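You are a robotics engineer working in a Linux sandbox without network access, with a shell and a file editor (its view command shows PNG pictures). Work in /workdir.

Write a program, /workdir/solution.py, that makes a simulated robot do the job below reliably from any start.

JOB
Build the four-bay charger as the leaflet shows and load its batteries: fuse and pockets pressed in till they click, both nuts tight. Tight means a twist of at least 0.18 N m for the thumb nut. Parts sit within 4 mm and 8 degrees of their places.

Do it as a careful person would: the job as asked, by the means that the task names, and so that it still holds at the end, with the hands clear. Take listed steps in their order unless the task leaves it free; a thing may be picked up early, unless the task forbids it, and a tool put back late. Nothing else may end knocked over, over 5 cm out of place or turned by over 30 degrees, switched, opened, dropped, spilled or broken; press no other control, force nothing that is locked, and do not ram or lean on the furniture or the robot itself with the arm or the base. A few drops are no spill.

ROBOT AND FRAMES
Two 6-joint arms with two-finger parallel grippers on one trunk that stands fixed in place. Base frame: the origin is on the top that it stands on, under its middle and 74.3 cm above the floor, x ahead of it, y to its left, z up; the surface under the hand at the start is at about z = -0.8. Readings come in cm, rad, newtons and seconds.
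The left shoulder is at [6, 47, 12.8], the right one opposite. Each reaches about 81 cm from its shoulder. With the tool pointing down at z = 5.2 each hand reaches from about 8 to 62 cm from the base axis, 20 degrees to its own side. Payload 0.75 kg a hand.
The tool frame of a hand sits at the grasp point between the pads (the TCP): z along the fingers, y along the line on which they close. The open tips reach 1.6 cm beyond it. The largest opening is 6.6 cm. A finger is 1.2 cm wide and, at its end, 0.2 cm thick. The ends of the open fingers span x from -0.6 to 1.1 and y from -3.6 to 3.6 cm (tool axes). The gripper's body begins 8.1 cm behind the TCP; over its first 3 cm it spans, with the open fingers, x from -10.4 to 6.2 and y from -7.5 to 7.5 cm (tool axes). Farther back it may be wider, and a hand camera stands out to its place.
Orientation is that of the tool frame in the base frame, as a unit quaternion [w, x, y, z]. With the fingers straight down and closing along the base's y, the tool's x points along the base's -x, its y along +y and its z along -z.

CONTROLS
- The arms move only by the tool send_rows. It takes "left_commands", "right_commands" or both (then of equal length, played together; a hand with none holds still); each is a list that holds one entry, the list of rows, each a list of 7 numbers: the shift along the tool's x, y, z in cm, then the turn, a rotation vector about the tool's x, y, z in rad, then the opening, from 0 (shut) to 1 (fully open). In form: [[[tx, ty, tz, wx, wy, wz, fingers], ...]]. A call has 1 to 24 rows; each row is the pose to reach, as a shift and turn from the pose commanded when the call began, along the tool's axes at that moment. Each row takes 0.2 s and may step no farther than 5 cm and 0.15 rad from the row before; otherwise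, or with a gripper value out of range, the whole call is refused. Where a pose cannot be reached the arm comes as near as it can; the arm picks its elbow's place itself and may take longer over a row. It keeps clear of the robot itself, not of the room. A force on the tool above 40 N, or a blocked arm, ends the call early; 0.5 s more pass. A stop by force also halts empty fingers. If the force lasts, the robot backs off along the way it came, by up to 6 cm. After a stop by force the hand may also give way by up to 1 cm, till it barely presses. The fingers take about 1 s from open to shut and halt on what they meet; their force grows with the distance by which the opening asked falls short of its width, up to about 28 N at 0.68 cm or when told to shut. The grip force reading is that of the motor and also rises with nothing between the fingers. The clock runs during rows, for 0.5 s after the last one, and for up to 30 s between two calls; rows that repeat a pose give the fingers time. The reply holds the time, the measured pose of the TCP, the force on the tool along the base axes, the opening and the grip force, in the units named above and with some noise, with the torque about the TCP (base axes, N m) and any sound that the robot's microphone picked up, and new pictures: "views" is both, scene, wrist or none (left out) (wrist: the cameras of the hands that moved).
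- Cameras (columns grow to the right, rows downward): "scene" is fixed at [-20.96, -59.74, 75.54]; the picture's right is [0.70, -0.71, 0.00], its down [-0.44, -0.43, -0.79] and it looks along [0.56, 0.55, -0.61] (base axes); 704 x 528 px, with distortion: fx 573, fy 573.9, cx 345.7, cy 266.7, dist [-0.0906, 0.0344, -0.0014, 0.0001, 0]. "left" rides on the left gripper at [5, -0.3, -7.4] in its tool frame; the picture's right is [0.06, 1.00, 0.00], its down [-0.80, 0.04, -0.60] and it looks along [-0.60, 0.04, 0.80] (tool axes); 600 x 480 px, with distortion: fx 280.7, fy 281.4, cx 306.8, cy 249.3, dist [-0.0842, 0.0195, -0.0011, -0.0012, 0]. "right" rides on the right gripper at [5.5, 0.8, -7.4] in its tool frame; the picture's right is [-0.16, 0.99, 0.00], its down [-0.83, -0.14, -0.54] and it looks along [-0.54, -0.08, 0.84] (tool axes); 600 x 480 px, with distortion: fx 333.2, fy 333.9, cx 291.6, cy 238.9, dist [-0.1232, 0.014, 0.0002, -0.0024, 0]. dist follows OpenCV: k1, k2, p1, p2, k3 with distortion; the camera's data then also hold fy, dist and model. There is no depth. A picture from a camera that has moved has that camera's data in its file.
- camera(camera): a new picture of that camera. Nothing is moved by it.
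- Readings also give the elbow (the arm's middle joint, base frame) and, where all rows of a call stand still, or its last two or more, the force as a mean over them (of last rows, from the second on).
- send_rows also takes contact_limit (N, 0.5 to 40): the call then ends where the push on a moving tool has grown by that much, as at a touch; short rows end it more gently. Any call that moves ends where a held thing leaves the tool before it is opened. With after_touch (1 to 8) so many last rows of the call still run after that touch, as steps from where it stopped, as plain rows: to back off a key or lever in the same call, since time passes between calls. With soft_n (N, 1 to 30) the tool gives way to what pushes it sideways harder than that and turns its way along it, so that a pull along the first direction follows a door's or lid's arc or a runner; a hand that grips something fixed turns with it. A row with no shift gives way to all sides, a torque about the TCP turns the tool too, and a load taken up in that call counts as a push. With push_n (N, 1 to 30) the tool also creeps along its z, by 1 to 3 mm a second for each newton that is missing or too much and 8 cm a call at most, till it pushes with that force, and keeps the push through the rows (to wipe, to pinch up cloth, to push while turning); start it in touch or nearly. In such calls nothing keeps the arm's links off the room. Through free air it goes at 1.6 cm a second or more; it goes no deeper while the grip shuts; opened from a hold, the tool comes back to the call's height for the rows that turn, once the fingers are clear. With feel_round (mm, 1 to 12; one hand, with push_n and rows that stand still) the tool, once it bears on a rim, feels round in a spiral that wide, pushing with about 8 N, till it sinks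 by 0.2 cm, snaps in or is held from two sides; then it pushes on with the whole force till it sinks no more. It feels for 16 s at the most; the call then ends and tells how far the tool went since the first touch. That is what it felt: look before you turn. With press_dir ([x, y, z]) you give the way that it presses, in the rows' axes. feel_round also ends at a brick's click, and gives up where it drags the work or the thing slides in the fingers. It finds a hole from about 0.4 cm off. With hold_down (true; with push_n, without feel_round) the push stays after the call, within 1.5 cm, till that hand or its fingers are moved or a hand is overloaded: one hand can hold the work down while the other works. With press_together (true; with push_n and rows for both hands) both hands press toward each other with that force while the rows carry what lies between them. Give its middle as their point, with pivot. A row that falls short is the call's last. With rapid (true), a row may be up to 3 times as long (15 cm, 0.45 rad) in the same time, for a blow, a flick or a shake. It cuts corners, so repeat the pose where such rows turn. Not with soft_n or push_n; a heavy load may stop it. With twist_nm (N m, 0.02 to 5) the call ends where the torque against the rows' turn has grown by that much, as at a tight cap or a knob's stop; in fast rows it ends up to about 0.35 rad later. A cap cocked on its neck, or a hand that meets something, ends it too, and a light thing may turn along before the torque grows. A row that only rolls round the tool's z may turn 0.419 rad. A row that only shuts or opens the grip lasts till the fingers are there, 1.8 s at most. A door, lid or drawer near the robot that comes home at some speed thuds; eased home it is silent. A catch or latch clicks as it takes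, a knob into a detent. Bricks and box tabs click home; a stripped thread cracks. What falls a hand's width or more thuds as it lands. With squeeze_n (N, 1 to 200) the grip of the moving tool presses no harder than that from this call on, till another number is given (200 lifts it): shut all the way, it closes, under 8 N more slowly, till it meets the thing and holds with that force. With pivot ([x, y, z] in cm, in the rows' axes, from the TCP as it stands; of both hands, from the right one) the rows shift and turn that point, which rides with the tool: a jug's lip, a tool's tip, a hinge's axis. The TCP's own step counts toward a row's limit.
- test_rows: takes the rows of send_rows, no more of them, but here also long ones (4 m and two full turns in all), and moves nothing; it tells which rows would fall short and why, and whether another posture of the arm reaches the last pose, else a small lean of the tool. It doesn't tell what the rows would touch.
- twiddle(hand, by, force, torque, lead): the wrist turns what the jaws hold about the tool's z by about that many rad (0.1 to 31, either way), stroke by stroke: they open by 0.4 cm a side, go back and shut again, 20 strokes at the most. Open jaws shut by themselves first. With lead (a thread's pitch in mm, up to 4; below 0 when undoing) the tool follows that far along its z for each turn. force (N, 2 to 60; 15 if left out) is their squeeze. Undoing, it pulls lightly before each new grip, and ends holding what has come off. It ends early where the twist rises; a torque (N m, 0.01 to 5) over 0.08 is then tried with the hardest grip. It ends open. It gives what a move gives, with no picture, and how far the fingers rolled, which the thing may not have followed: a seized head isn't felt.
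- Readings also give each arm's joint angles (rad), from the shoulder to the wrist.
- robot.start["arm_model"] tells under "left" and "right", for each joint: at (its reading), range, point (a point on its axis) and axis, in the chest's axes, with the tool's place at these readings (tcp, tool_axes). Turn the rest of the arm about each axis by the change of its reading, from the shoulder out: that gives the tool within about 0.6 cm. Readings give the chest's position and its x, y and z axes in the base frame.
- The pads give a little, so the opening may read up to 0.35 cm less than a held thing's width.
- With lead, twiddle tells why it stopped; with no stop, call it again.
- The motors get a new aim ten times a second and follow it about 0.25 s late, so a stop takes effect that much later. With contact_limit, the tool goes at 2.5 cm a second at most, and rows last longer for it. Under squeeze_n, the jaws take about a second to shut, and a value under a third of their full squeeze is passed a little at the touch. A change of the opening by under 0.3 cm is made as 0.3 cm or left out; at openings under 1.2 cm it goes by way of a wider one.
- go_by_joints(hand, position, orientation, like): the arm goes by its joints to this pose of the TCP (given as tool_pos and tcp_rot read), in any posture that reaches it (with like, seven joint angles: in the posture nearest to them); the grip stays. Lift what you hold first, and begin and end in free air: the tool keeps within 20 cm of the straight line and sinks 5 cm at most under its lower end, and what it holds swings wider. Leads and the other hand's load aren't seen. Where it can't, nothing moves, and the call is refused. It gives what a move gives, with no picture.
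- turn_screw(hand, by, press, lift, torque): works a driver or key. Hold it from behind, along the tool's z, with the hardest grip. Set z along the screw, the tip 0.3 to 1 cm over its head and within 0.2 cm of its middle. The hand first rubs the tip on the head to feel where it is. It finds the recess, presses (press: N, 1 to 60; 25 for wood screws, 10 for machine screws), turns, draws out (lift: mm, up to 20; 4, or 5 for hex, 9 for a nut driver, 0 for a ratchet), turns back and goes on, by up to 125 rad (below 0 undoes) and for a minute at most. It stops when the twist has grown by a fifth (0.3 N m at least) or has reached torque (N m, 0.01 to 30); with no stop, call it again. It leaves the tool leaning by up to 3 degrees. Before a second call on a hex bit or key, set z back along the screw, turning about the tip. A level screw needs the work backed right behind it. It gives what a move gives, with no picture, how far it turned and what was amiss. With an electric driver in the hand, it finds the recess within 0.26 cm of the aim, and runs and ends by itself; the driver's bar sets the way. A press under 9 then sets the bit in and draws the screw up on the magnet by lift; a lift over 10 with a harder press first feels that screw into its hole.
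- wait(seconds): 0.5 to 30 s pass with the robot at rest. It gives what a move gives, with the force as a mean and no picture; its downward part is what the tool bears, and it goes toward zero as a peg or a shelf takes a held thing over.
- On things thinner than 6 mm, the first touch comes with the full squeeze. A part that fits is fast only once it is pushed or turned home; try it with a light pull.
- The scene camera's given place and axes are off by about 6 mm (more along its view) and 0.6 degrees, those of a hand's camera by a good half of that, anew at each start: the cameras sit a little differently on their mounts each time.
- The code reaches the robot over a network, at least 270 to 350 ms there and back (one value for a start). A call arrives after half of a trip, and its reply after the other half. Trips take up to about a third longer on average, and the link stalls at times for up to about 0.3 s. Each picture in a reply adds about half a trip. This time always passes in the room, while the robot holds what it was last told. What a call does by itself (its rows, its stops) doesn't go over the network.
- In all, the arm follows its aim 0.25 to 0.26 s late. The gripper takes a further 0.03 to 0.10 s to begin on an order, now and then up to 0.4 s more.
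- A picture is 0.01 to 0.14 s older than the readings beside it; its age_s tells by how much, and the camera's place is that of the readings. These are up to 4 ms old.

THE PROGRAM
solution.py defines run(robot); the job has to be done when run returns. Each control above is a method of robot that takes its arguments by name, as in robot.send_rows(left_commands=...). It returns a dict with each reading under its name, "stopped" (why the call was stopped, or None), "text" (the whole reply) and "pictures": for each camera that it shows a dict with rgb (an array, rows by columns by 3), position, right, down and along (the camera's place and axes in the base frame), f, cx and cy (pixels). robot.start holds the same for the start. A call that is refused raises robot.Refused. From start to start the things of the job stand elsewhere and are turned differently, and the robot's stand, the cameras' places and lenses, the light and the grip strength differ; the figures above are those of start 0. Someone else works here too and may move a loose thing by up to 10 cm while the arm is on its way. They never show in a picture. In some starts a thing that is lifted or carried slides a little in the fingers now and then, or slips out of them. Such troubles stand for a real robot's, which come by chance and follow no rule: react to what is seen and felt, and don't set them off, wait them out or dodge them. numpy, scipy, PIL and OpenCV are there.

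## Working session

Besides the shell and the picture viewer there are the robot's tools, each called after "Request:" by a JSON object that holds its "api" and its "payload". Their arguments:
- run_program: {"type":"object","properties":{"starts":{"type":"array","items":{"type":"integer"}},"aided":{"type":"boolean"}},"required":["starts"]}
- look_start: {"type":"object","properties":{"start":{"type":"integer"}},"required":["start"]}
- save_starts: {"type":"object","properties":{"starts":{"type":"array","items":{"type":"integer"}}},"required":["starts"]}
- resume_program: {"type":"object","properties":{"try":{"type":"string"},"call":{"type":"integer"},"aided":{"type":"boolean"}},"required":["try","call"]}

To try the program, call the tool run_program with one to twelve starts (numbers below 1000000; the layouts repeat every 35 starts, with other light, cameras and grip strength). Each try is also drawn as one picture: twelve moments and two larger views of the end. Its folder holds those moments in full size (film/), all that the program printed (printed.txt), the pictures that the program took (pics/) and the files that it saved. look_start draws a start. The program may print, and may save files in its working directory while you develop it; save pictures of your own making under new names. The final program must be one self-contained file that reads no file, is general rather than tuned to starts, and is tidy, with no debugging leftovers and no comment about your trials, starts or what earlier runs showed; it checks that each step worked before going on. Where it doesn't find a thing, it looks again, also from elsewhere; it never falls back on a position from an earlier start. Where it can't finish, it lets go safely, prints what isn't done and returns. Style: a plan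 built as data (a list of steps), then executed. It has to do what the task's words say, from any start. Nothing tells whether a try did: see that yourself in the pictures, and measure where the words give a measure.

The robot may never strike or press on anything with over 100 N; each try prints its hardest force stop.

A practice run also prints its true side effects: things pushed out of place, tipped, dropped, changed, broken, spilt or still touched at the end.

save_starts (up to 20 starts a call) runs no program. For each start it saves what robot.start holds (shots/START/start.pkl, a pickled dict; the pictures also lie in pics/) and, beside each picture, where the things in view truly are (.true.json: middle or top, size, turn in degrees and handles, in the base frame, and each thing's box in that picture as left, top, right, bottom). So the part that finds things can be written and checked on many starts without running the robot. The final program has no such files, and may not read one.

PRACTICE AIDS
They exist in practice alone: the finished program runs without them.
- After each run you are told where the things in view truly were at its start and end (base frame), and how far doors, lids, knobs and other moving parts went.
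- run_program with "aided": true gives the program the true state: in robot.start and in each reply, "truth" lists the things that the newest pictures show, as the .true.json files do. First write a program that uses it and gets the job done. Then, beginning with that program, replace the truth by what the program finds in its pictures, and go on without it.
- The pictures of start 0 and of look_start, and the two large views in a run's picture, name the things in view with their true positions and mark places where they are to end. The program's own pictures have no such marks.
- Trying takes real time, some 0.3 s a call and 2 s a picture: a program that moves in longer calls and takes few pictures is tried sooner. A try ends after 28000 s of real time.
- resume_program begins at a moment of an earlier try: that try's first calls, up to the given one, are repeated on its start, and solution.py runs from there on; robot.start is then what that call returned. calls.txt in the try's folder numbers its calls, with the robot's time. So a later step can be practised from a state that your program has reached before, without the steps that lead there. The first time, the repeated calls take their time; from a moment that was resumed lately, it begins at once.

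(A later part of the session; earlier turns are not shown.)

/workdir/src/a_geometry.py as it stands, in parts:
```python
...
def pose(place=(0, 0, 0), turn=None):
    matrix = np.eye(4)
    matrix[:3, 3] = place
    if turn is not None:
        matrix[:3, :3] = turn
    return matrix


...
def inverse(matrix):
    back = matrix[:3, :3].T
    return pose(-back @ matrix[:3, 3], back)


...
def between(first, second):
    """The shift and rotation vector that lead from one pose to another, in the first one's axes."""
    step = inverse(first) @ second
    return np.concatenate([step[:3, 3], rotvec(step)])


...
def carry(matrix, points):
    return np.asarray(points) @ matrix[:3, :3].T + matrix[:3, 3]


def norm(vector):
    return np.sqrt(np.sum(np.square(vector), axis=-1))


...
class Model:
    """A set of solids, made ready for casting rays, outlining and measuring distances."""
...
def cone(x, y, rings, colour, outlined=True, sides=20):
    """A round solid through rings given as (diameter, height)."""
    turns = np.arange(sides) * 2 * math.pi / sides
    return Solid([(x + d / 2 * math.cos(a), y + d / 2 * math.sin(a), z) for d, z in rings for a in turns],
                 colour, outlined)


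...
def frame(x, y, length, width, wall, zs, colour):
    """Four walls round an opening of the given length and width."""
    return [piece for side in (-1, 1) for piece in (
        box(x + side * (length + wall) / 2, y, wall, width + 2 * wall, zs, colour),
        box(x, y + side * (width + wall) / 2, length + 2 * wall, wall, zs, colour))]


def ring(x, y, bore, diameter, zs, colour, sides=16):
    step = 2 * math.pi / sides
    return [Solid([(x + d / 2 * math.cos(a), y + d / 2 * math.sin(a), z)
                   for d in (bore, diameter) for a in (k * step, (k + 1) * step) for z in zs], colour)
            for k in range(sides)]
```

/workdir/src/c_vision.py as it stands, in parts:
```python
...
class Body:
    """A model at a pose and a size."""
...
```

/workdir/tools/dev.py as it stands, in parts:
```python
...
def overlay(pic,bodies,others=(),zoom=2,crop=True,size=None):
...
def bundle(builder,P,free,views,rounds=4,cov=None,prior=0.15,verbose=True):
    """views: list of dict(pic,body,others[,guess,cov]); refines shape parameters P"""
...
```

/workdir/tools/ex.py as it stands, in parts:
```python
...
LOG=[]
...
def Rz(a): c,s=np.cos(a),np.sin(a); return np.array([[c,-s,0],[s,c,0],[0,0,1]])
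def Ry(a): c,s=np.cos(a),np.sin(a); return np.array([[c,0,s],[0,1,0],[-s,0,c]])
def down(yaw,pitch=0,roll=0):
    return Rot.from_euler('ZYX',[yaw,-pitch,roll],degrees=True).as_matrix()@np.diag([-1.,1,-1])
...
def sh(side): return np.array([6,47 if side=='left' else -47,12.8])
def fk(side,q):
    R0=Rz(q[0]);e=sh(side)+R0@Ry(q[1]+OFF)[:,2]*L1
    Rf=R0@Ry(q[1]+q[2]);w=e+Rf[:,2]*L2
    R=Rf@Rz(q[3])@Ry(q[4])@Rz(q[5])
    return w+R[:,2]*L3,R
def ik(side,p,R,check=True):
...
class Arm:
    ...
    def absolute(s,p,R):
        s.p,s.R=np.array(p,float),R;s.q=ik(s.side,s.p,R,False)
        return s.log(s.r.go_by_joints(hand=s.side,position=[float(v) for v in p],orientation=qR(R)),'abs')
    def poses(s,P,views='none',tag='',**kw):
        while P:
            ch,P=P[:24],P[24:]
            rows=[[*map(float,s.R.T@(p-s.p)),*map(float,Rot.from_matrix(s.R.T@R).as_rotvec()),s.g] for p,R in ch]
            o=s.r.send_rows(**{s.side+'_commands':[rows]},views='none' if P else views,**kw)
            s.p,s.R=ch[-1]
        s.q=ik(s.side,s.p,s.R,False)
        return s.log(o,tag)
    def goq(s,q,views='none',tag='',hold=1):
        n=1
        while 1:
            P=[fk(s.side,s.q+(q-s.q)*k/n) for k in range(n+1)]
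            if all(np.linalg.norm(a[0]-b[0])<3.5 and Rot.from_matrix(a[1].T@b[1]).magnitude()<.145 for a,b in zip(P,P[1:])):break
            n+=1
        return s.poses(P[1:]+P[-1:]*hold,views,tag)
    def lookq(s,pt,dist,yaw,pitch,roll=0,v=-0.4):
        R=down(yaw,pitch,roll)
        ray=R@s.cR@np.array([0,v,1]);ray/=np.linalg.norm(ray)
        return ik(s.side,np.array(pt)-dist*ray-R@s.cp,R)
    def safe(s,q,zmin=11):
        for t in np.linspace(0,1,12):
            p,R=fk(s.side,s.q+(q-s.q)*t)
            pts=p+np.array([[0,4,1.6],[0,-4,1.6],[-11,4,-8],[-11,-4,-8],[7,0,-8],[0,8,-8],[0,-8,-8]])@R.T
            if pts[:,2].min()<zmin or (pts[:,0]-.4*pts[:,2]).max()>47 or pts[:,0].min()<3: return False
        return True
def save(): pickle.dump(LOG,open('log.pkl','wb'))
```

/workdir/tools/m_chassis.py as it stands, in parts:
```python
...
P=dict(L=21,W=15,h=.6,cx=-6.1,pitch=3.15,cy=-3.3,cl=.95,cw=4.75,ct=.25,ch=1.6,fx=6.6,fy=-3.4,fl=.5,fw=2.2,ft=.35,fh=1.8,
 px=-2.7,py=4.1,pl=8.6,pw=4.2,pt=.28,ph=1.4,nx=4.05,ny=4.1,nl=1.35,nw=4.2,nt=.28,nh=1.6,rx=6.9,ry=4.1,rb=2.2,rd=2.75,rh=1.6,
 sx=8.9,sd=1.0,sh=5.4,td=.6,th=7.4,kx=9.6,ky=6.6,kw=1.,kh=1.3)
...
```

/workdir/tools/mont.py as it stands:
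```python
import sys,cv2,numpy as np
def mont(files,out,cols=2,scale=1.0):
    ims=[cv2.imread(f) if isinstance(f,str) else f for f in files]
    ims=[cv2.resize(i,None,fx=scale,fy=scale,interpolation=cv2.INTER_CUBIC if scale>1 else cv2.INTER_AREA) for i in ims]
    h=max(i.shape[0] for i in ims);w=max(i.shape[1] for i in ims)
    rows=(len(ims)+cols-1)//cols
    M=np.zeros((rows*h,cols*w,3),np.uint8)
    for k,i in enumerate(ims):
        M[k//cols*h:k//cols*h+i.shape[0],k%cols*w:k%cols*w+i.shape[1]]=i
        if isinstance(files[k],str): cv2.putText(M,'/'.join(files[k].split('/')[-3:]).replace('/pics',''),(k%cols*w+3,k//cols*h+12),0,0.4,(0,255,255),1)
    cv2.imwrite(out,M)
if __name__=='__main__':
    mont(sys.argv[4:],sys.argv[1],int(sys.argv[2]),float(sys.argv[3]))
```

View /workdir/tmp/a.png

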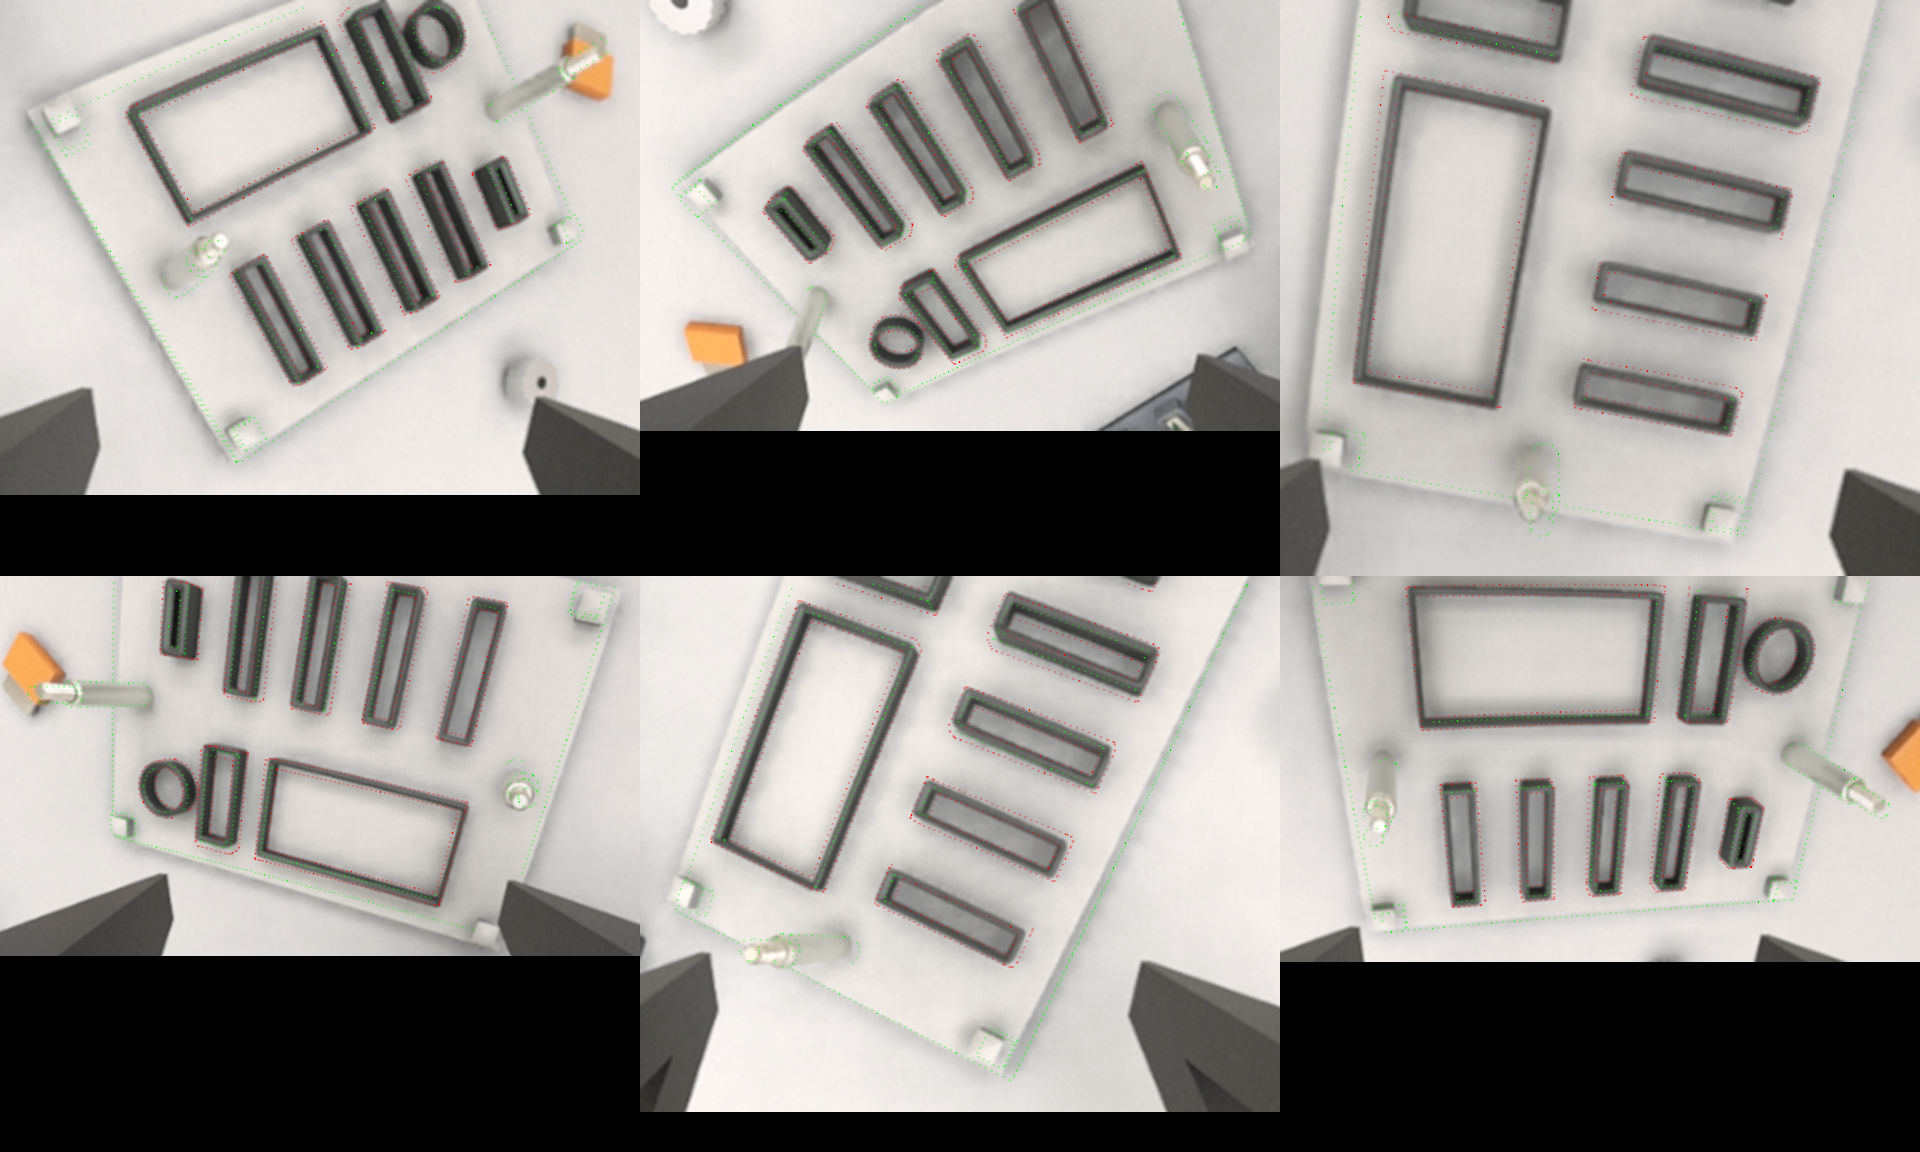

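```bash
cd /workdir; python3 - <<'E'
import sys;sys.path.insert(0,'tools')
from m_chassis import *
S={}
for s in range(20):
    T=json.load(open(f'shots/{s}/pics/000_scene.true.json'))['things']
    c=[t for t in T if t['name'] in('charger cover','charger chassis')][0];k=(c['size'][0]+c['size'][1])/36
    for t in T: S.setdefault(t['name'],[]).append(np.r_[np.array(t['size'])/k,(t['foot_top_z'][0]-c['foot_top_z'][0])/k])
    print(s,round(k,3),c['foot_top_z'][0],end=' | ')
print()
for n,v in S.items(): print(n,np.round(np.mean(v,0),3).tolist(),np.std(v,0))
V=pickle.load(open('tmp/chv.pkl','rb'))
V=[v for v in V if v['tag']=='cal'][::2]
P.update(ch=1.3,ph=1.2,nh=1.3,rh=1.3,fh=1.5,kw=.8,kx=9.7,ky=6.7)
free=[k for k in P if k not in('L','W','th')]
bundle(build,P,free,V,8,np.diag([.3]*3+[.03]*3+[0])**2,prior=.3)
pickle.dump(P,open('tmp/chP.pkl','wb'))
V.sort(key=lambda v:norm(v['body'].middle))
mont([overlay(v['pic'],[v['body']],v['others'],size=960) for v in V[:4]],'tmp/a.png',2)
E
```

```text
0 1.014 -0.8 | 1 1.053 -0.6 | 2 0.944 -0.2 | 3 1.078 -0.3 | 4 0.989 -0.9 | 5 0.972 -0.5 | 6 0.989 -0.8 | 7 0.942 -0.6 | 8 0.958 -1.0 | 9 0.953 -0.6 | 10 1.05 0.0 | 11 0.947 0.0 | 12 0.989 -0.1 | 13 0.994 -0.8 | 14 1.053 -0.3 | 15 0.958 -0.1 | 16 1.036 -0.4 | 17 0.947 -0.2 | 18 1.028 -0.2 | 19 1.036 -1.0 | 
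charger chassis [21.003, 14.997, 7.386, 0.0] [0.03 0.03 0.03 0.  ]
power supply [8.399, 4.004, 3.412, 0.0] [0.04 0.03 0.03 0.  ]
circuit card [0.809, 4.606, 4.004, 0.587] [0.03 0.04 0.03 0.03]
cooling fan [1.194, 4.004, 4.004, 0.0] [0.03 0.03 0.03 0.  ]
capacitor [2.007, 2.007, 3.507, 0.0] [0.02 0.02 0.03 0.  ]
charger cover [21.003, 14.997, 7.697, 0.0] [0.03 0.03 0.02 0.  ]
training pack [5.945, 1.484, 7.406, 0.587] [0.03 0.03 0.02 0.03]
fuse [0.904, 2.895, 3.372, 0.0] [0.04 0.03 0.03 0.  ]
thumb nut [2.409, 2.409, 1.601, 0.0] [0.02 0.02 0.03 0.  ]
battery pocket [6.778, 2.316, 3.44, 0.0] [0.   0.01 0.   0.  ]
round 0 match 0.523 step 0.176
round 1 match 0.670 step 0.099
round 2 match 0.718 step 0.058
round 3 match 0.738 step 0.035
round 4 match 0.747 step 0.030
round 5 match 0.749 step 0.029
round 6 match 0.751 step 0.027
round 7 match 0.751 step 0.032
h=0.583(15), cx=-6.026(3), pitch=3.214(1), cy=-3.503(2), cl=0.842(3), cw=4.752(4), ct=0.201(2), ch=1.556(15), fx=6.825(4), fy=-3.505(3), fl=0.383(9), fw=2.254(10), ft=0.366(5), fh=1.763(16), px=-2.812(3), py=3.725(3), pl=8.610(5), pw=4.192(5), pt=0.207(3), ph=1.337(16), nx=4.015(3), ny=3.727(3), nl=1.359(5), nw=4.155(6), nt=0.205(3), nh=1.525(16), rx=6.933(3), ry=4.032(3), rb=2.183(4), rd=2.705(3), rh=1.473(16), sx=8.833(4), sd=0.988(5), sh=5.619(16), td=0.450(7), kx=9.643(4), ky=6.631(4), kw=0.984(4), kh=1.268(16)
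```

View /workdir/tmp/a.png

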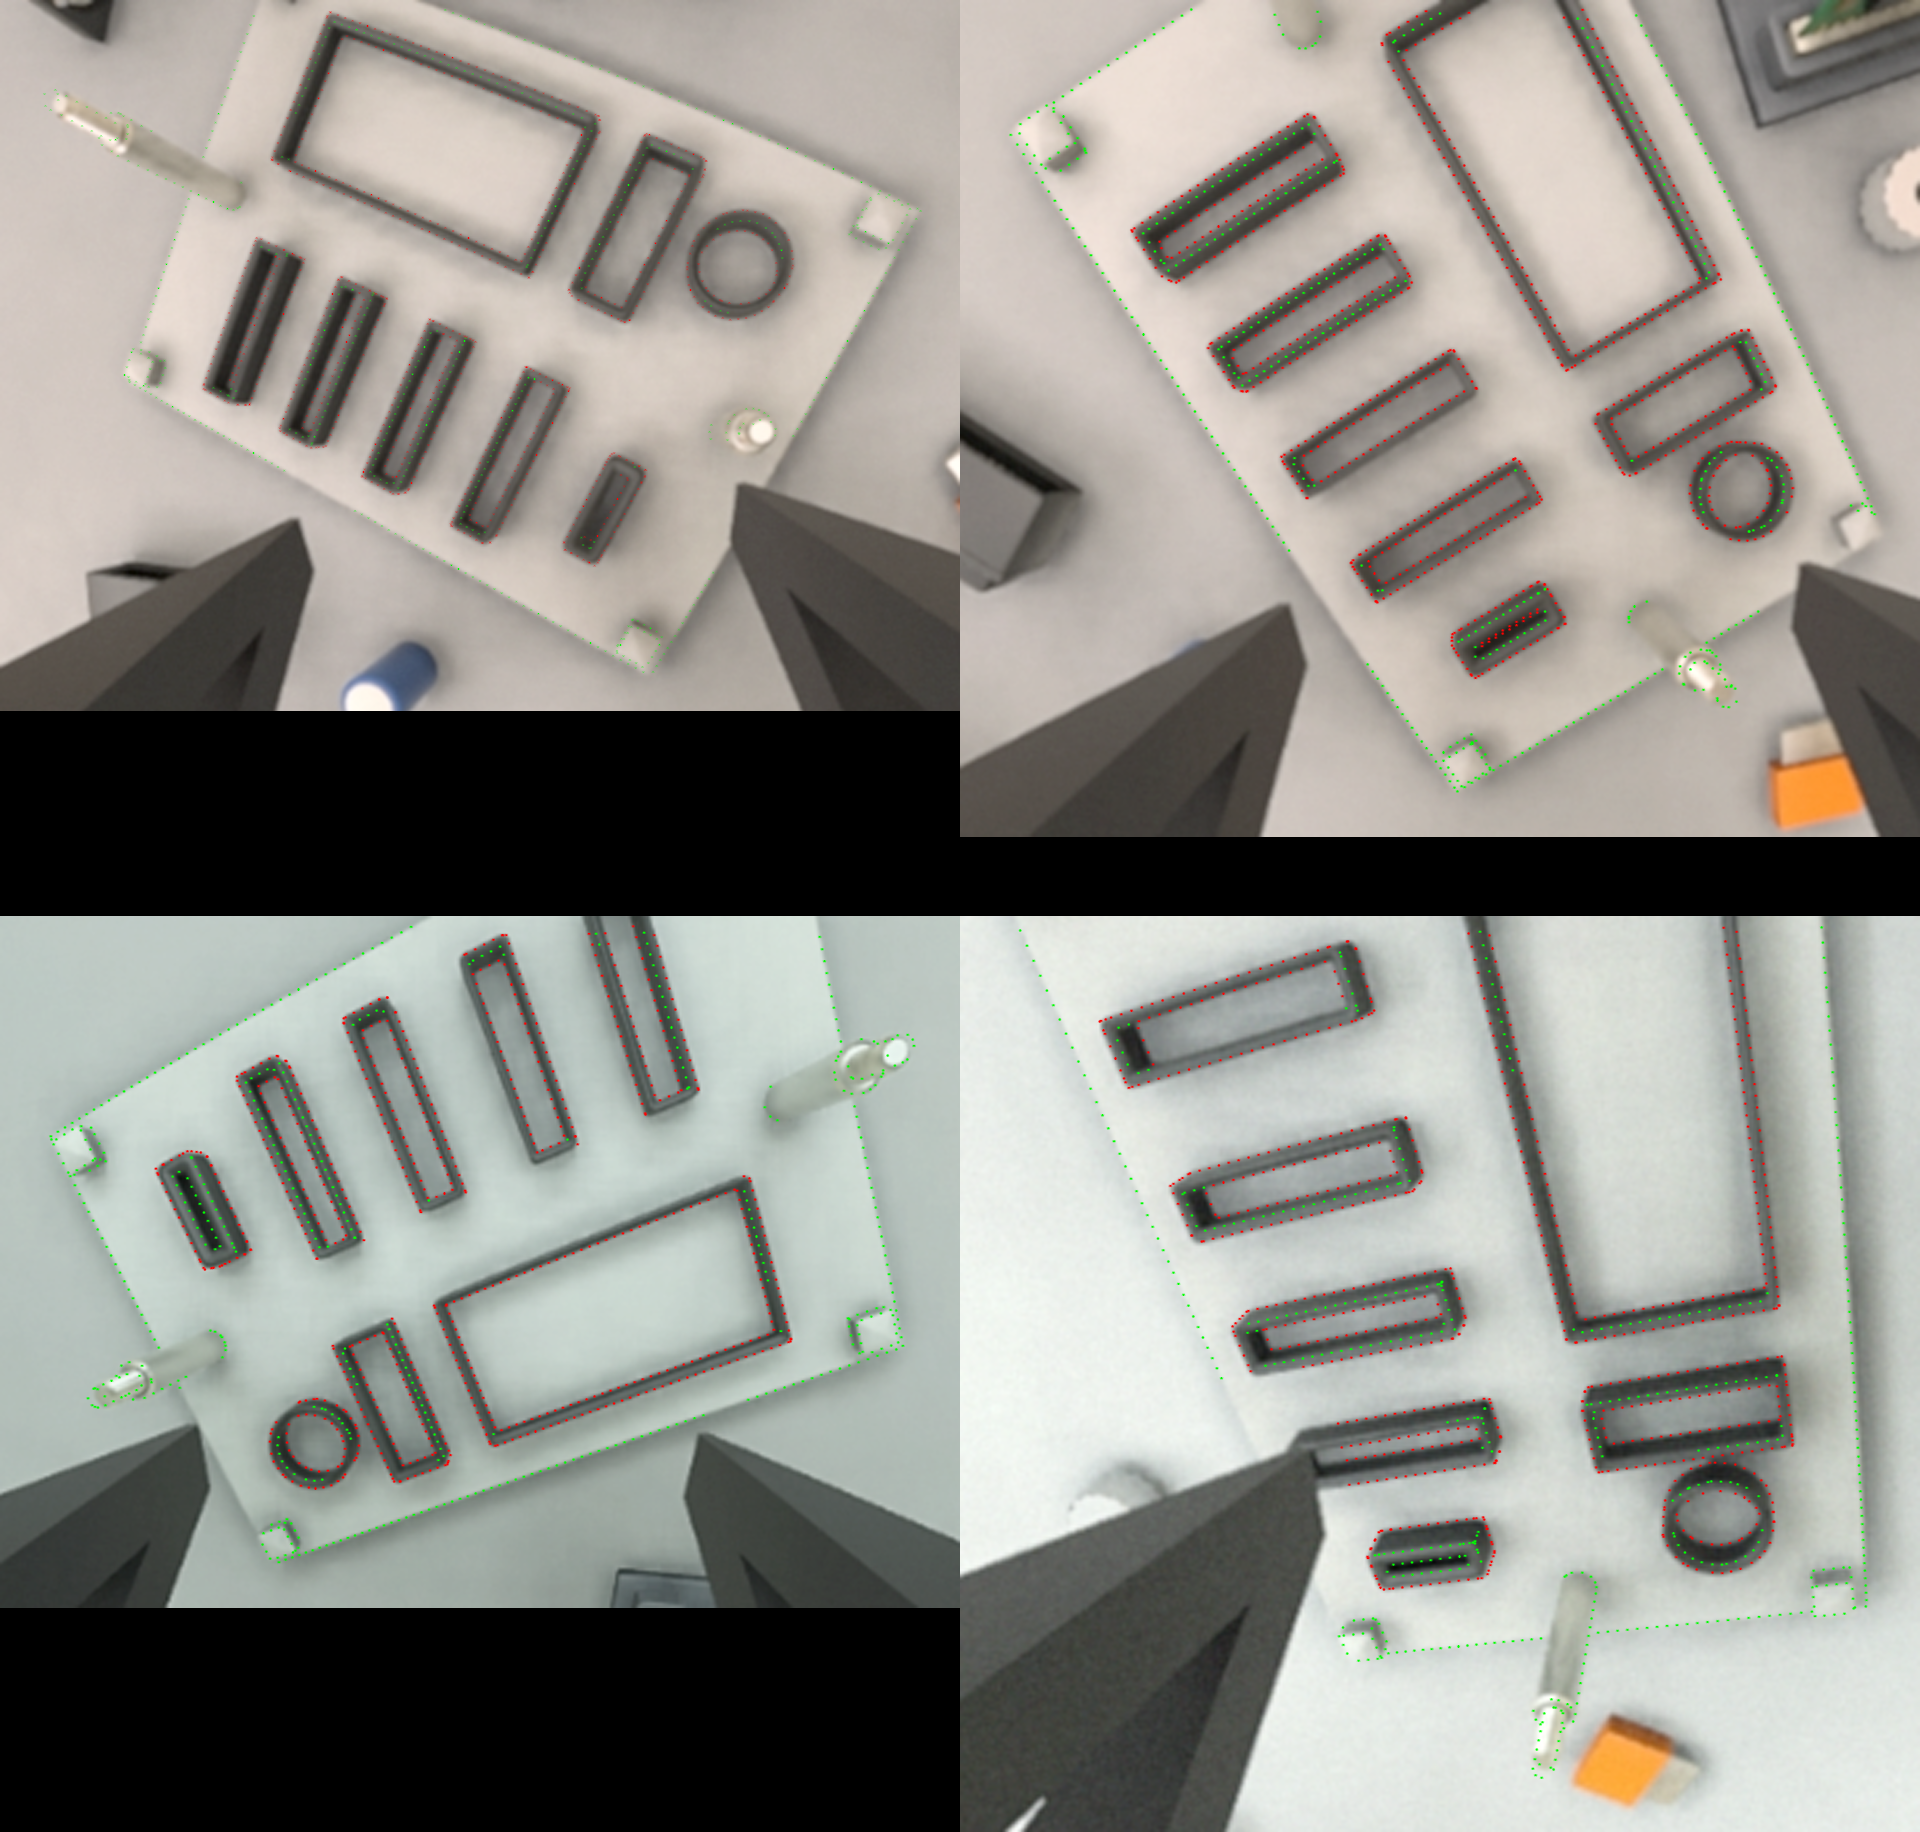

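```bash
cd /workdir; cat > src/b_models.py <<'E'
TABLE, METAL, BLACK, SLATE = (165, 165, 165), (170, 170, 162), (38, 38, 38), (75, 84, 92)

PLATE = 0.4
CARD_SEATS = [(-6.0 + 3.2 * k, -3.5) for k in range(4)]
FUSE_SEAT, SUPPLY_SEAT, FAN_SEAT, CAPACITOR_SEAT = (6.8, -3.5), (-2.8, 3.7), (4.0, 3.7), (6.9, 4.0)
STUDS = [(-8.8, 0.0), (8.8, 0.0)]


def chassis_solids():
    solids = [box(0, 0, 21, 15, (0, PLATE), METAL)]
    for seat in CARD_SEATS:
        solids += frame(*seat, 0.85, 4.74, 0.2, (PLATE, PLATE + 0.97), BLACK)
    solids += frame(*FUSE_SEAT, 0.42, 2.26, 0.35, (PLATE, PLATE + 1.17), BLACK)
    solids.append(box(*FUSE_SEAT, 0.5, 2.3, (PLATE, PLATE + 0.02), BLACK, False))
    solids += frame(*SUPPLY_SEAT, 8.56, 4.16, 0.2, (PLATE, PLATE + 0.76), BLACK)
    solids += frame(*FAN_SEAT, 1.35, 4.15, 0.2, (PLATE, PLATE + 0.96), BLACK)
    solids += ring(*CAPACITOR_SEAT, 2.18, 2.69, (PLATE, PLATE + 0.89), BLACK)
    for stud in STUDS:
        solids += [rod(*stud, 1.0, (PLATE, 5.4), METAL), cone(*stud, [(0.48, 5.4), (0.48, 7.1), (0.3, 7.4)], METAL)]
    for x, y in itertools.product((-9.6, 9.6), (-6.6, 6.6)):
        solids.append(box(x, y, 1.0, 1.0, (PLATE, PLATE + 0.68), METAL))
    return solids


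E
cat > tools/kin_data.py <<'E'
from m_chassis import *
V=pickle.load(open('tmp/chv.pkl','rb'));M=Model(chassis_solids());D=[]
for v in V:
    b=Body(M,v['body'].pose@pose([0,0,.2]),v['body'].size)
    for k in range(2): f=fit(v['pic'],b,np.diag([.4]*3+[.04]*3+[0])**2/(1+8*k),v['others'],1000);b=f.body
    D.append(dict({k:v[k] for k in('st','side','tag','tool','W','qcmd')},cam=v['pic'].read_pose,T=b.pose,s=b.size,H=f.information,match=f.match));v['pic'].layers={}
print(np.sort([d['match'] for d in D])[:12])
pickle.dump(D,open('tmp/kin.pkl','wb'))
E
python3 tools/kin_data.py; cat > tools/kin_fit.py <<'E'
from dev import *
import ex
from scipy.optimize import least_squares
D=pickle.load(open('tmp/kin.pkl','rb'))
def frames(side,q):
    s=ex.sh(side);R0=ex.Rz(q[0]);e=s+R0@ex.Ry(q[1]+ex.OFF)[:,2]*ex.L1;Rf=R0@ex.Ry(q[1]+q[2]);w=e+Rf[:,2]*30
    R4=Rf@ex.Rz(q[3]);R=R4@ex.Ry(q[4])@ex.Rz(q[5])
    return np.array([s,s,e,w,w,w]),np.array([Z,R0[:,1],R0[:,1],Rf[:,2],R4[:,1],R[:,2]]),pose(w+R[:,2]*ex.L3,R)
def torque(pt,ax,T):
    m=[(.8,pt[1]+.7*(pt[2]-pt[1]),1),(.32,pt[2]+.35*(pt[3]-pt[2]),2),(.41,pt[2]+.84*(pt[3]-pt[2]),3),(.11,carry(T,[0,0,-15]),4),(.6,carry(T,[-.8,0,-8.5]),5)]
    return np.array([sum(ax[j]@np.cross((c-pt[j])/100,[0,0,-9.81*mm]) for mm,c,k in m if k>=j) for j in range(6)])
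for d in D:
    d['q']=ex.ik(d['side'],d['tool'][:3,3],d['tool'][:3,:3],False)
    d['pt'],d['ax'],_=frames(d['side'],d['q']);d['tau']=torque(d['pt'],d['ax'],d['tool'])
    est=d['cam']@d['T'];d['e']=between(est,d['W'])   # twist (chassis frame) that carries read to true
    Wi=inverse(d['W'])
    def col(p,a):
        p=carry(Wi,p);a=Wi[:3,:3]@a;return np.r_[np.cross(p,a),a]
    d['Jq']=np.array([col(p,a) for p,a in zip(d['pt'],d['ax'])]).T
    def six(T): return np.array([np.r_[Wi[:3,:3]@T[:3,k],0,0,0] for k in range(3)]+[col(T[:3,3],T[:3,k]) for k in range(3)]).T
    d['Jc']=six(d['cam']);d['Jt']=six(d['tool']);d['Jb']=six(pose(ex.sh(d['side'])-[0,0,12.8]))
    d['Js']=np.r_[-carry(Wi,d['cam'][:3,3]),0,0,0]
    d['C']=np.linalg.inv(d['H'][:6,:6])
if __name__=='__main__':
  for st in(2,4,5,10):
    for side in('left','right'):
        S=[d for d in D if d['st']==st and d['side']==side]
        for name,f,sd in [('off+cam',lambda d:np.c_[d['Jq'],d['Jc']],[.05]*6+[.3]*3+[.006]*3),
                          ('+tau',lambda d:np.c_[d['Jq'],d['Jc'],(d['Jq']*d['tau'])[:,1:]],[.05]*6+[.3]*3+[.006]*3+[.01,.02,.2,.2,.5]),
                          ('+sign',lambda d:np.c_[d['Jq'],d['Jc'],(d['Jq']*d['tau'])[:,1:],(d['Jq']*np.tanh(d['tau']/.05))[:,3:5]],[.05]*6+[.3]*3+[.006]*3+[.01,.02,.2,.2,.5,.03,.03])]:
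            sd=np.array(sd+[.04,.04,.04,1e-5,1e-5,.006,.002]);H=np.diag(sd**-2.);g=0;Js=[np.c_[f(d),np.eye(6),d['Js']] for d in S]
            for d,J in zip(S,Js):
                Wt=np.linalg.inv(d['C']+d['Jq']@d['Jq'].T*.002**2);H=H+J.T@Wt@J;g=g+J.T@Wt@d['e']
            x=np.linalg.solve(H,g);r=np.array([d['e']-J@x for d,J in zip(S,Js)])
            print(st,side,name,r.std(0)*[10,10,10,57,57,57],x[:6]/DEG,x[6:9],x[9:12]/DEG,x[12:-7]/DEG)
        if st==2: print(np.c_[r[-12:]*[10,10,10,57,57,57]])
E
python3 tools/kin_fit.py
```

```text
[0.69 0.69 0.7  0.7  0.7  0.7  0.7  0.7  0.71 0.71 0.71 0.71]
2 left off+cam [0.43 0.45 0.44 0.12 0.15 0.08] [ 0.65  0.25 -0.22 -0.76  1.15 -0.55] [-0.04  0.08  0.  ] [-0.25 -0.02 -0.05] []
2 left +tau [0.29 0.44 0.42 0.1  0.11 0.08] [ 0.65  0.01 -0.21 -0.76  1.15 -0.56] [-0.05  0.03  0.09] [-0.25 -0.03 -0.05] [ 0.02  0.01  0.59  0.91 -0.21]
2 left +sign [0.29 0.43 0.42 0.1  0.11 0.08] [ 0.65  0.   -0.19 -0.77  1.17 -0.56] [-0.05  0.03  0.09] [-0.25 -0.03 -0.05] [ 0.02  0.    0.57  1.05 -0.19  0.01 -0.05]
[[-0.25  0.76  0.06 -0.04 -0.03  0.1 ]
 [ 0.5  -0.95  0.27  0.05 -0.08 -0.08]
 [-0.11  0.03 -0.33 -0.07 -0.03  0.03]
 [-0.09  0.21  0.15  0.   -0.04  0.06]
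 [ 0.02  0.36  0.18 -0.04 -0.1   0.04]
 [ 0.13  0.32  0.29 -0.01 -0.03  0.07]
 [-0.02  0.2   0.22  0.   -0.03  0.06]
 [ 0.03  0.05  0.07 -0.09 -0.06  0.03]
 [ 0.02  0.2   0.04 -0.03 -0.06  0.06]
 [ 0.21  0.36 -0.71  0.08 -0.06  0.09]
 [-0.14  0.25 -0.02  0.04 -0.02 -0.01]
 [-0.17  0.21  0.2   0.09 -0.03  0.09]]
2 right off+cam [0.35 0.35 0.7  0.14 0.1  0.06] [ 1.1   1.06 -0.51 -3.11  0.28 -3.48] [-0.12 -0.33 -0.49] [ 0.25  0.02 -0.08] []
2 right +tau [0.43 0.41 0.58 0.13 0.09 0.06] [ 1.1   1.15 -2.66 -3.11  0.27 -3.47] [-0.12 -0.32 -0.48] [ 0.26  0.   -0.08] [-0.01  0.62  0.25 -0.55  0.43]
2 right +sign [0.44 0.43 0.58 0.13 0.1  0.06] [ 1.1   1.16 -2.6  -3.11  0.27 -3.47] [-0.12 -0.32 -0.48] [ 0.25  0.   -0.08] [-0.01  0.6   0.13 -0.71  0.47  0.02  0.03]
[[-0.28 -0.02  0.02  0.08  0.01 -0.05]
 [ 0.04  0.57 -0.14  0.09  0.1  -0.05]
 [-0.05  0.17 -0.34 -0.04 -0.05 -0.02]
 [ 0.19  0.21  0.39  0.02  0.04 -0.03]
 [ 0.32 -0.12 -0.29  0.07 -0.07 -0.05]
 [-0.21  0.5   0.48  0.04  0.09 -0.01]
 [ 0.05  0.02  0.02 -0.06 -0.04 -0.04]
 [ 0.47  0.53 -0.18 -0.07 -0.01 -0.01]
 [ 0.44  0.11 -0.39  0.01 -0.07 -0.04]
 [ 0.3   0.02 -0.15  0.05 -0.02 -0.05]
 [ 0.15  0.26 -0.03 -0.1  -0.05 -0.02]
 [ 0.02 -0.06 -0.14 -0.04  0.01 -0.04]]
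4 left off+cam [0.41 0.39 0.41 0.15 0.16 0.06] [ 0.55  0.27 -0.46 -0.91  1.    1.28] [0.48 0.11 0.1 ] [0.14 0.14 0.03] []
4 left +tau [0.26 0.25 0.41 0.14 0.14 0.06] [ 0.56  0.11 -0.85 -0.93  1.06  1.27] [0.49 0.07 0.18] [0.11 0.14 0.03] [0.01 0.11 0.52 0.67 0.13]
4 left +sign [0.29 0.27 0.42 0.13 0.13 0.06] [ 0.56  0.1  -0.98 -0.93  1.08  1.27] [0.49 0.07 0.18] [0.12 0.15 0.04] [ 0.01  0.15  0.62  1.08  0.24 -0.02 -0.07]
4 right off+cam [0.25 0.59 0.48 0.14 0.12 0.06] [-0.95 -0.26  0.52  3.27 -0.85  0.42] [ 0.19 -0.56  0.74] [-0.12  0.43  0.28] []
4 right +tau [0.27 0.36 0.52 0.15 0.12 0.06] [-0.97 -0.36  0.04  3.3  -0.86  0.36] [ 0.19 -0.59  0.77] [-0.13  0.41  0.26] [ 0.01  0.16  0.53  0.01 -1.9 ]
4 right +sign [0.27 0.42 0.55 0.15 0.1  0.06] [-0.97 -0.38 -0.06  3.29 -0.86  0.36] [ 0.19 -0.59  0.76] [-0.12  0.4   0.26] [ 0.01  0.19  0.24  0.45 -1.61  0.06 -0.09]
5 left off+cam [0.3  0.7  0.54 0.12 0.15 0.04] [ 1.91 -0.24  0.04 -4.56  0.96  3.81] [ 0.3  -0.13  1.25] [ 0.06 -0.15 -0.1 ] []
5 left +tau [0.35 0.57 0.56 0.12 0.16 0.04] [ 1.91 -0.32 -0.41 -4.56  0.96  3.8 ] [ 0.3  -0.14  1.26] [ 0.05 -0.14 -0.1 ] [ 0.01  0.14  0.22 -0.17 -1.94]
5 left +sign [0.36 0.58 0.56 0.13 0.16 0.04] [ 1.91 -0.33 -0.49 -4.58  0.97  3.79] [ 0.3  -0.14  1.25] [ 0.07 -0.15 -0.1 ] [ 0.01  0.17  0.55  0.32 -1.77 -0.07 -0.09]
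5 right off+cam [0.58 0.33 0.85 0.08 0.09 0.06] [-0.15  0.8  -0.04 -1.83  1.52  1.24] [ 0.33 -0.09 -0.42] [-0.17  0.17  0.11] []
5 right +tau [0.6  0.39 0.6  0.09 0.08 0.07] [-0.15  1.16 -2.19 -1.83  1.48  1.25] [ 0.33 -0.06 -0.46] [-0.16  0.17  0.11] [-0.04  0.61 -0.11 -0.54  0.61]
5 right +sign [0.59 0.38 0.6  0.09 0.09 0.07] [-0.14  1.16 -2.18 -1.83  1.48  1.25] [ 0.33 -0.06 -0.46] [-0.17  0.18  0.11] [-0.04  0.6   0.04 -0.59  0.42 -0.04  0.01]
10 left off+cam [0.91 0.57 1.09 0.16 0.23 0.13] [-0.44  0.11 -0.28  1.1  -0.12 -0.8 ] [ 0.13  0.01 -0.51] [-0.13  0.04  0.01] []
10 left +tau [0.64 0.74 1.06 0.13 0.17 0.12] [-0.44 -0.22 -1.69  1.12 -0.03 -0.79] [ 0.15 -0.05 -0.4 ] [-0.12  0.01 -0.01] [0.03 0.41 1.03 0.4  4.34]
10 left +sign [0.66 0.72 1.06 0.13 0.17 0.12] [-0.44 -0.24 -1.78  1.12 -0.02 -0.79] [ 0.15 -0.05 -0.4 ] [-0.12  0.01 -0.01] [ 0.03  0.44  0.98  0.63  4.4   0.01 -0.04]
10 right off+cam [0.53 0.43 0.85 0.12 0.12 0.06] [ 1.29  1.13 -0.75 -4.1   0.53  0.46] [ 0.2  -0.45  0.19] [-0.01  0.12  0.04] []
10 right +tau [0.53 0.5  0.73 0.11 0.11 0.07] [ 1.29  1.45 -1.61 -4.1   0.49  0.46] [ 0.2  -0.43  0.17] [-0.    0.11  0.03] [-0.04  0.25  0.24 -0.29  1.67]
10 right +sign [0.54 0.51 0.72 0.11 0.11 0.07] [ 1.29  1.45 -1.57 -4.1   0.49  0.46] [ 0.2  -0.43  0.17] [-0.01  0.11  0.04] [-0.04  0.23  0.21 -0.45  1.78  0.    0.03]
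```

```bash
cd /workdir
cat > solution.py <<'E'
import sys;sys.path.insert(0,'/workdir/tools')
from ex import *
def run(robot):
    LOG.append(robot.start)
    T=[t for t in robot.start['truth'] if t['name']=='charger chassis'][0]
    c=np.array(T['centre']);c[2]=0
    L=Arm(robot,'left');R=Arm(robot,'right')
    L.absolute([33,40,25],down(0));R.absolute([33,-40,25],down(0))
    rng=np.random.default_rng(2)
    def views(A,c,n,d0,d1,tag,zmin=10):
        k=0
        for _ in range(6000):
            q=A.lookq(c,rng.uniform(d0,d1),rng.uniform(-180,180),rng.uniform(-30,50),rng.uniform(-35,35),v=-.35)
            if q is None or not A.safe(q,zmin): continue
            if min(fk(A.side,A.q+(q-A.q)*t)[0][1] for t in (.3,.6,1))<-48: continue
            A.goq(q,'wrist',tag);k+=1
            if k==n:break
    for A in (L,R):
        home=A.q.copy();sg=1 if A is L else -1
        views(A,c,7,25,36,'cal')
        views(A,[12,sg*22,0],2,35,42,'wide')
        things={}
        for o in LOG:
            for t in o.get('truth',[]): things[tuple(t['centre'])]=t
        done={}
        for p,t in things.items():
            if t['name']=='charger chassis' or (p[1]>0)!=(A is L) or done.get(t['name'],0)>=(2 if 'pocket' in t['name'] else 1): continue
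            done[t['name']]=done.get(t['name'],0)+1
            d=(24,30) if 'cover' in t['name'] else (20,26) if 'pack' in t['name'] else (15,20)
            views(A,p,5,*d,t['name'],9)
        A.goq(ik(A.side,np.array([42,sg*36,32.]),down(0,60)))
        for g in(.6,.3,0,1):
            A.g=g;A.poses([(A.p,A.R)]*3,'wrist','finger')
        A.goq(home)
    for yaw,pitch in((-90,0),(-45,0),(0,0),(45,0),(80,0),(-90,45)):
        L.goq(ik('left',np.array([26,12,24.]),down(yaw,pitch)))
        R.goq(R.lookq([26,12,30],32,90,70,v=-.25),'wrist','other')
    save()
E
```

```text
(no output)
```

Request:
{"api": "run_program", "payload": {"starts": [3,5,9,11], "aided": true}}

```text
start 3: the program ran to its end; ended at 362 s after 107 calls; force stops 0; side effects: none; picture: runs/006_start3/film.png
truly, at the start (base frame, cm): charger chassis middle [32.5, 6.0, 3.6], turned -89.0 degrees; power supply middle [13.2, -13.3, 1.5], turned -105.0 degrees; circuit card middle [49.7, 13.4, 2.5], turned 93.0 degrees; circuit card middle [49.9, 9.5, 2.5], turned 93.0 degrees; circuit card middle [50.8, 4.1, 2.5], turned 87.0 degrees; circuit card middle [50.3, 1.8, 2.5], turned 93.0 degrees; cooling fan middle [30.6, 24.7, 1.8], turned 13.0 degrees; capacitor middle [27.9, -15.1, 1.6], turned -35.0 degrees; charger cover middle [43.5, 36.8, 3.8], turned -86.0 degrees; training pack middle [39.9, -22.5, 4.3], turned 86.0 degrees; training pack middle [44.8, -22.9, 4.3], turned 86.0 degrees; training pack middle [49.8, -23.2, 4.3], turned 86.0 degrees; training pack middle [54.7, -23.5, 4.3], turned 85.0 degrees; fuse middle [13.7, -29.0, 0.2], turned 34.0 degrees; thumb nut middle [42.0, 20.7, 0.5], turned -35.0 degrees; thumb nut middle [13.5, 2.6, 0.5],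 turned -57.0 degrees
truly, at the end (base frame, cm): charger chassis middle [32.5, 6.0, 3.6], turned -89.0 degrees; power supply middle [13.2, -13.3, 1.5], turned -105.0 degrees; cooling fan middle [30.6, 24.7, 1.8], turned 13.0 degrees; capacitor middle [27.9, -15.1, 1.6], turned -35.0 degrees; charger cover middle [43.5, 36.8, 3.8], turned -86.0 degrees; training pack middle [39.9, -22.5, 4.3], turned 86.0 degrees; training pack middle [44.8, -22.9, 4.3], turned 86.0 degrees; training pack middle [49.8, -23.2, 4.3], turned 86.0 degrees; training pack middle [54.7, -23.5, 4.3], turned 85.0 degrees; thumb nut middle [42.0, 20.7, 0.5], turned -35.0 degrees; thumb nut middle [13.5, 2.6, 0.5], turned -57.0 degrees; battery pocket middle [24.4, 26.2, 0.9], turned 65.0 degrees; battery pocket middle [25.5, 42.7, 0.9], turned 52.0 degrees; battery pocket middle [10.5, 27.0, 0.9], turned -15.0 degrees; battery pocket middle [14.1, 9.5, 0.9], turned 102.0 degrees; fuse holder middle [43.3, -12.9, 0.6], turned -109.0 degrees

start 5: the program ran to its end; ended at 299 s after 92 calls; force stops 0; side effects: none; picture: runs/006_start5/film.png
truly, at the start (base frame, cm): charger chassis middle [29.7, -0.2, 3.1], turned -86.0 degrees; power supply middle [12.8, 5.3, 1.2], turned 87.0 degrees; circuit card middle [48.5, 11.1, 2.1], turned 69.0 degrees; circuit card middle [47.2, 7.9, 2.1], turned 69.0 degrees; circuit card middle [45.9, 4.6, 2.1], turned 69.0 degrees; circuit card middle [44.6, 1.3, 2.1], turned 69.0 degrees; cooling fan middle [16.2, -22.2, 1.5], turned 8.0 degrees; capacitor middle [57.6, -22.5, 1.2], turned -20.0 degrees; charger cover middle [47.6, 38.6, 3.3], turned -149.0 degrees; training pack middle [29.2, -35.3, 3.7], turned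 114.0 degrees; training pack middle [33.3, -33.5, 3.7], turned 114.0 degrees; training pack middle [37.3, -31.6, 3.7], turned 114.0 degrees; training pack middle [41.4, -29.8, 3.7], turned 114.0 degrees; fuse middle [22.6, -31.1, 0.0], turned -98.0 degrees; thumb nut middle [13.2, -2.0, 0.3], turned 148.0 degrees; thumb nut middle [46.2, -22.6, 0.3], turned -83.0 degrees
truly, at the end (base frame, cm): charger chassis middle [29.7, -0.2, 3.1], turned -86.0 degrees; power supply middle [12.8, 5.3, 1.2], turned 87.0 degrees; circuit card middle [48.5, 11.1, 2.1], turned 69.0 degrees; circuit card middle [47.2, 7.9, 2.1], turned 69.0 degrees; circuit card middle [45.9, 4.6, 2.1], turned 69.0 degrees; cooling fan middle [16.2, -22.2, 1.5], turned 8.0 degrees; capacitor middle [57.6, -22.5, 1.2], turned -20.0 degrees; charger cover middle [47.6, 38.6, 3.3], turned -149.0 degrees; training pack middle [29.2, -35.3, 3.7], turned 114.0 degrees; training pack middle [33.3, -33.5, 3.7], turned 114.0 degrees; training pack middle [37.3, -31.6, 3.7], turned 114.0 degrees; training pack middle [41.4, -29.8, 3.7], turned 114.0 degrees; fuse middle [22.6, -31.1, 0.0], turned -98.0 degrees; thumb nut middle [13.2, -2.0, 0.3], turned 148.0 degrees; thumb nut middle [46.2, -22.6, 0.3], turned -83.0 degrees; battery pocket middle [29.0, 26.6, 0.7], turned 120.0 degrees

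start 9: the program ran to its end; ended at 311 s after 92 calls; force stops 0; side effects: none; picture: runs/006_start9/film.png
truly, at the start (base frame, cm): charger chassis middle [20.4, -3.9, 3.0], turned -35.0 degrees; power supply middle [26.5, -19.4, 1.1], turned -3.0 degrees; circuit card middle [40.9, -1.6, 1.9], turned -103.0 degrees; circuit card middle [40.0, -5.0, 1.9], turned 75.0 degrees; circuit card middle [39.9, -7.3, 1.9], turned -106.0 degrees; circuit card middle [38.3, -11.6, 1.9], turned 75.0 degrees; cooling fan middle [35.7, -41.8, 1.3], turned 39.0 degrees; capacitor middle [42.6, -25.8, 1.1], turned -166.0 degrees; charger cover middle [42.4, 26.1, 3.1], turned -95.0 degrees; training pack middle [22.0, -34.8, 3.5], turned 96.0 degrees; training pack middle [26.4, -34.4, 3.5], turned 96.0 degrees; training pack middle [30.7, -34.0, 3.5], turned 96.0 degrees; training pack middle [35.1, -33.5, 3.5], turned 96.0 degrees; fuse middle [40.8, -40.4, -0.1], turned -76.0 degrees; thumb nut middle [2.8, -32.9, 0.2], turned -162.0 degrees; thumb nut middle [1.3, -20.6, 0.2], turned -91.0 degrees
truly, at the end (base frame, cm): charger chassis middle [20.4, -3.9, 3.0], turned -35.0 degrees; power supply middle [26.5, -19.4, 1.1], turned -3.0 degrees; circuit card middle [40.0, -5.0, 1.9], turned 75.0 degrees; circuit card middle [39.9, -7.3, 1.9], turned -106.0 degrees; circuit card middle [38.3, -11.6, 1.9], turned 75.0 degrees; cooling fan middle [35.7, -41.8, 1.3], turned 39.0 degrees; capacitor middle [42.6, -25.8, 1.1], turned -166.0 degrees; charger cover middle [42.4, 26.1, 3.1], turned -95.0 degrees; training pack middle [22.0, -34.8, 3.5], turned 96.0 degrees; training pack middle [26.4, -34.4, 3.5], turned 96.0 degrees; training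 pack middle [30.7, -34.0, 3.5], turned 96.0 degrees; training pack middle [35.1, -33.5, 3.5], turned 96.0 degrees; fuse middle [40.8, -40.4, -0.1], turned -76.0 degrees; thumb nut middle [2.8, -32.9, 0.2], turned -162.0 degrees; thumb nut middle [1.3, -20.6, 0.2], turned -91.0 degrees; battery pocket middle [39.2, 4.5, 0.6], turned 0.0 degrees

start 11: the program ran to its end; ended at 290 s after 92 calls; force stops 0; side effects: none; picture: runs/006_start11/film.png
truly, at the start (base frame, cm): charger chassis middle [34.4, 3.2, 3.5], turned -80.0 degrees; power supply middle [23.0, 23.7, 1.6], turned -88.0 degrees; circuit card middle [48.5, 12.1, 2.4], turned 97.0 degrees; circuit card middle [49.0, 8.7, 2.4], turned -84.0 degrees; circuit card middle [49.4, 5.3, 2.4], turned 97.0 degrees; circuit card middle [49.9, 2.0, 2.4], turned 97.0 degrees; cooling fan middle [20.1, 11.0, 1.9], turned -148.0 degrees; capacitor middle [46.6, -7.7, 1.6], turned -176.0 degrees; charger cover middle [42.0, 26.9, 3.6], turned -81.0 degrees; training pack middle [21.4, -33.5, 4.0], turned 99.0 degrees; training pack middle [25.7, -32.8, 4.0], turned 99.0 degrees; training pack middle [30.0, -32.0, 4.0], turned 99.0 degrees; training pack middle [34.3, -31.3, 4.0], turned 99.0 degrees; fuse middle [25.5, -14.2, 0.4], turned 6.0 degrees; thumb nut middle [33.8, -12.6, 0.7], turned -163.0 degrees; thumb nut middle [13.6, -4.4, 0.7], turned 149.0 degrees
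truly, at the end (base frame, cm): charger chassis middle [34.4, 3.2, 3.5], turned -80.0 degrees; power supply middle [23.0, 23.7, 1.6], turned -88.0 degrees; circuit card middle [49.4, 5.3, 2.4], turned 97.0 degrees; circuit card middle [49.9, 2.0, 2.4], turned 97.0 degrees; cooling fan middle [20.1, 11.0, 1.9], turned -148.0 degrees; capacitor middle [46.6, -7.7, 1.6], turned -176.0 degrees; charger cover middle [42.0, 26.9, 3.6], turned -81.0 degrees; training pack middle [21.4, -33.5, 4.0], turned 99.0 degrees; training pack middle [25.7, -32.8, 4.0], turned 99.0 degrees; training pack middle [30.0, -32.0, 4.0], turned 99.0 degrees; training pack middle [34.3, -31.3, 4.0], turned 99.0 degrees; fuse middle [25.5, -14.2, 0.4], turned 6.0 degrees; thumb nut middle [33.8, -12.6, 0.7], turned -163.0 degrees; thumb nut middle [13.6, -4.4, 0.7], turned 149.0 degrees; battery pocket middle [12.6, 17.1, 1.1], turned 88.0 degrees; battery pocket middle [28.4, 36.2, 1.1], turned 46.0 degrees
```

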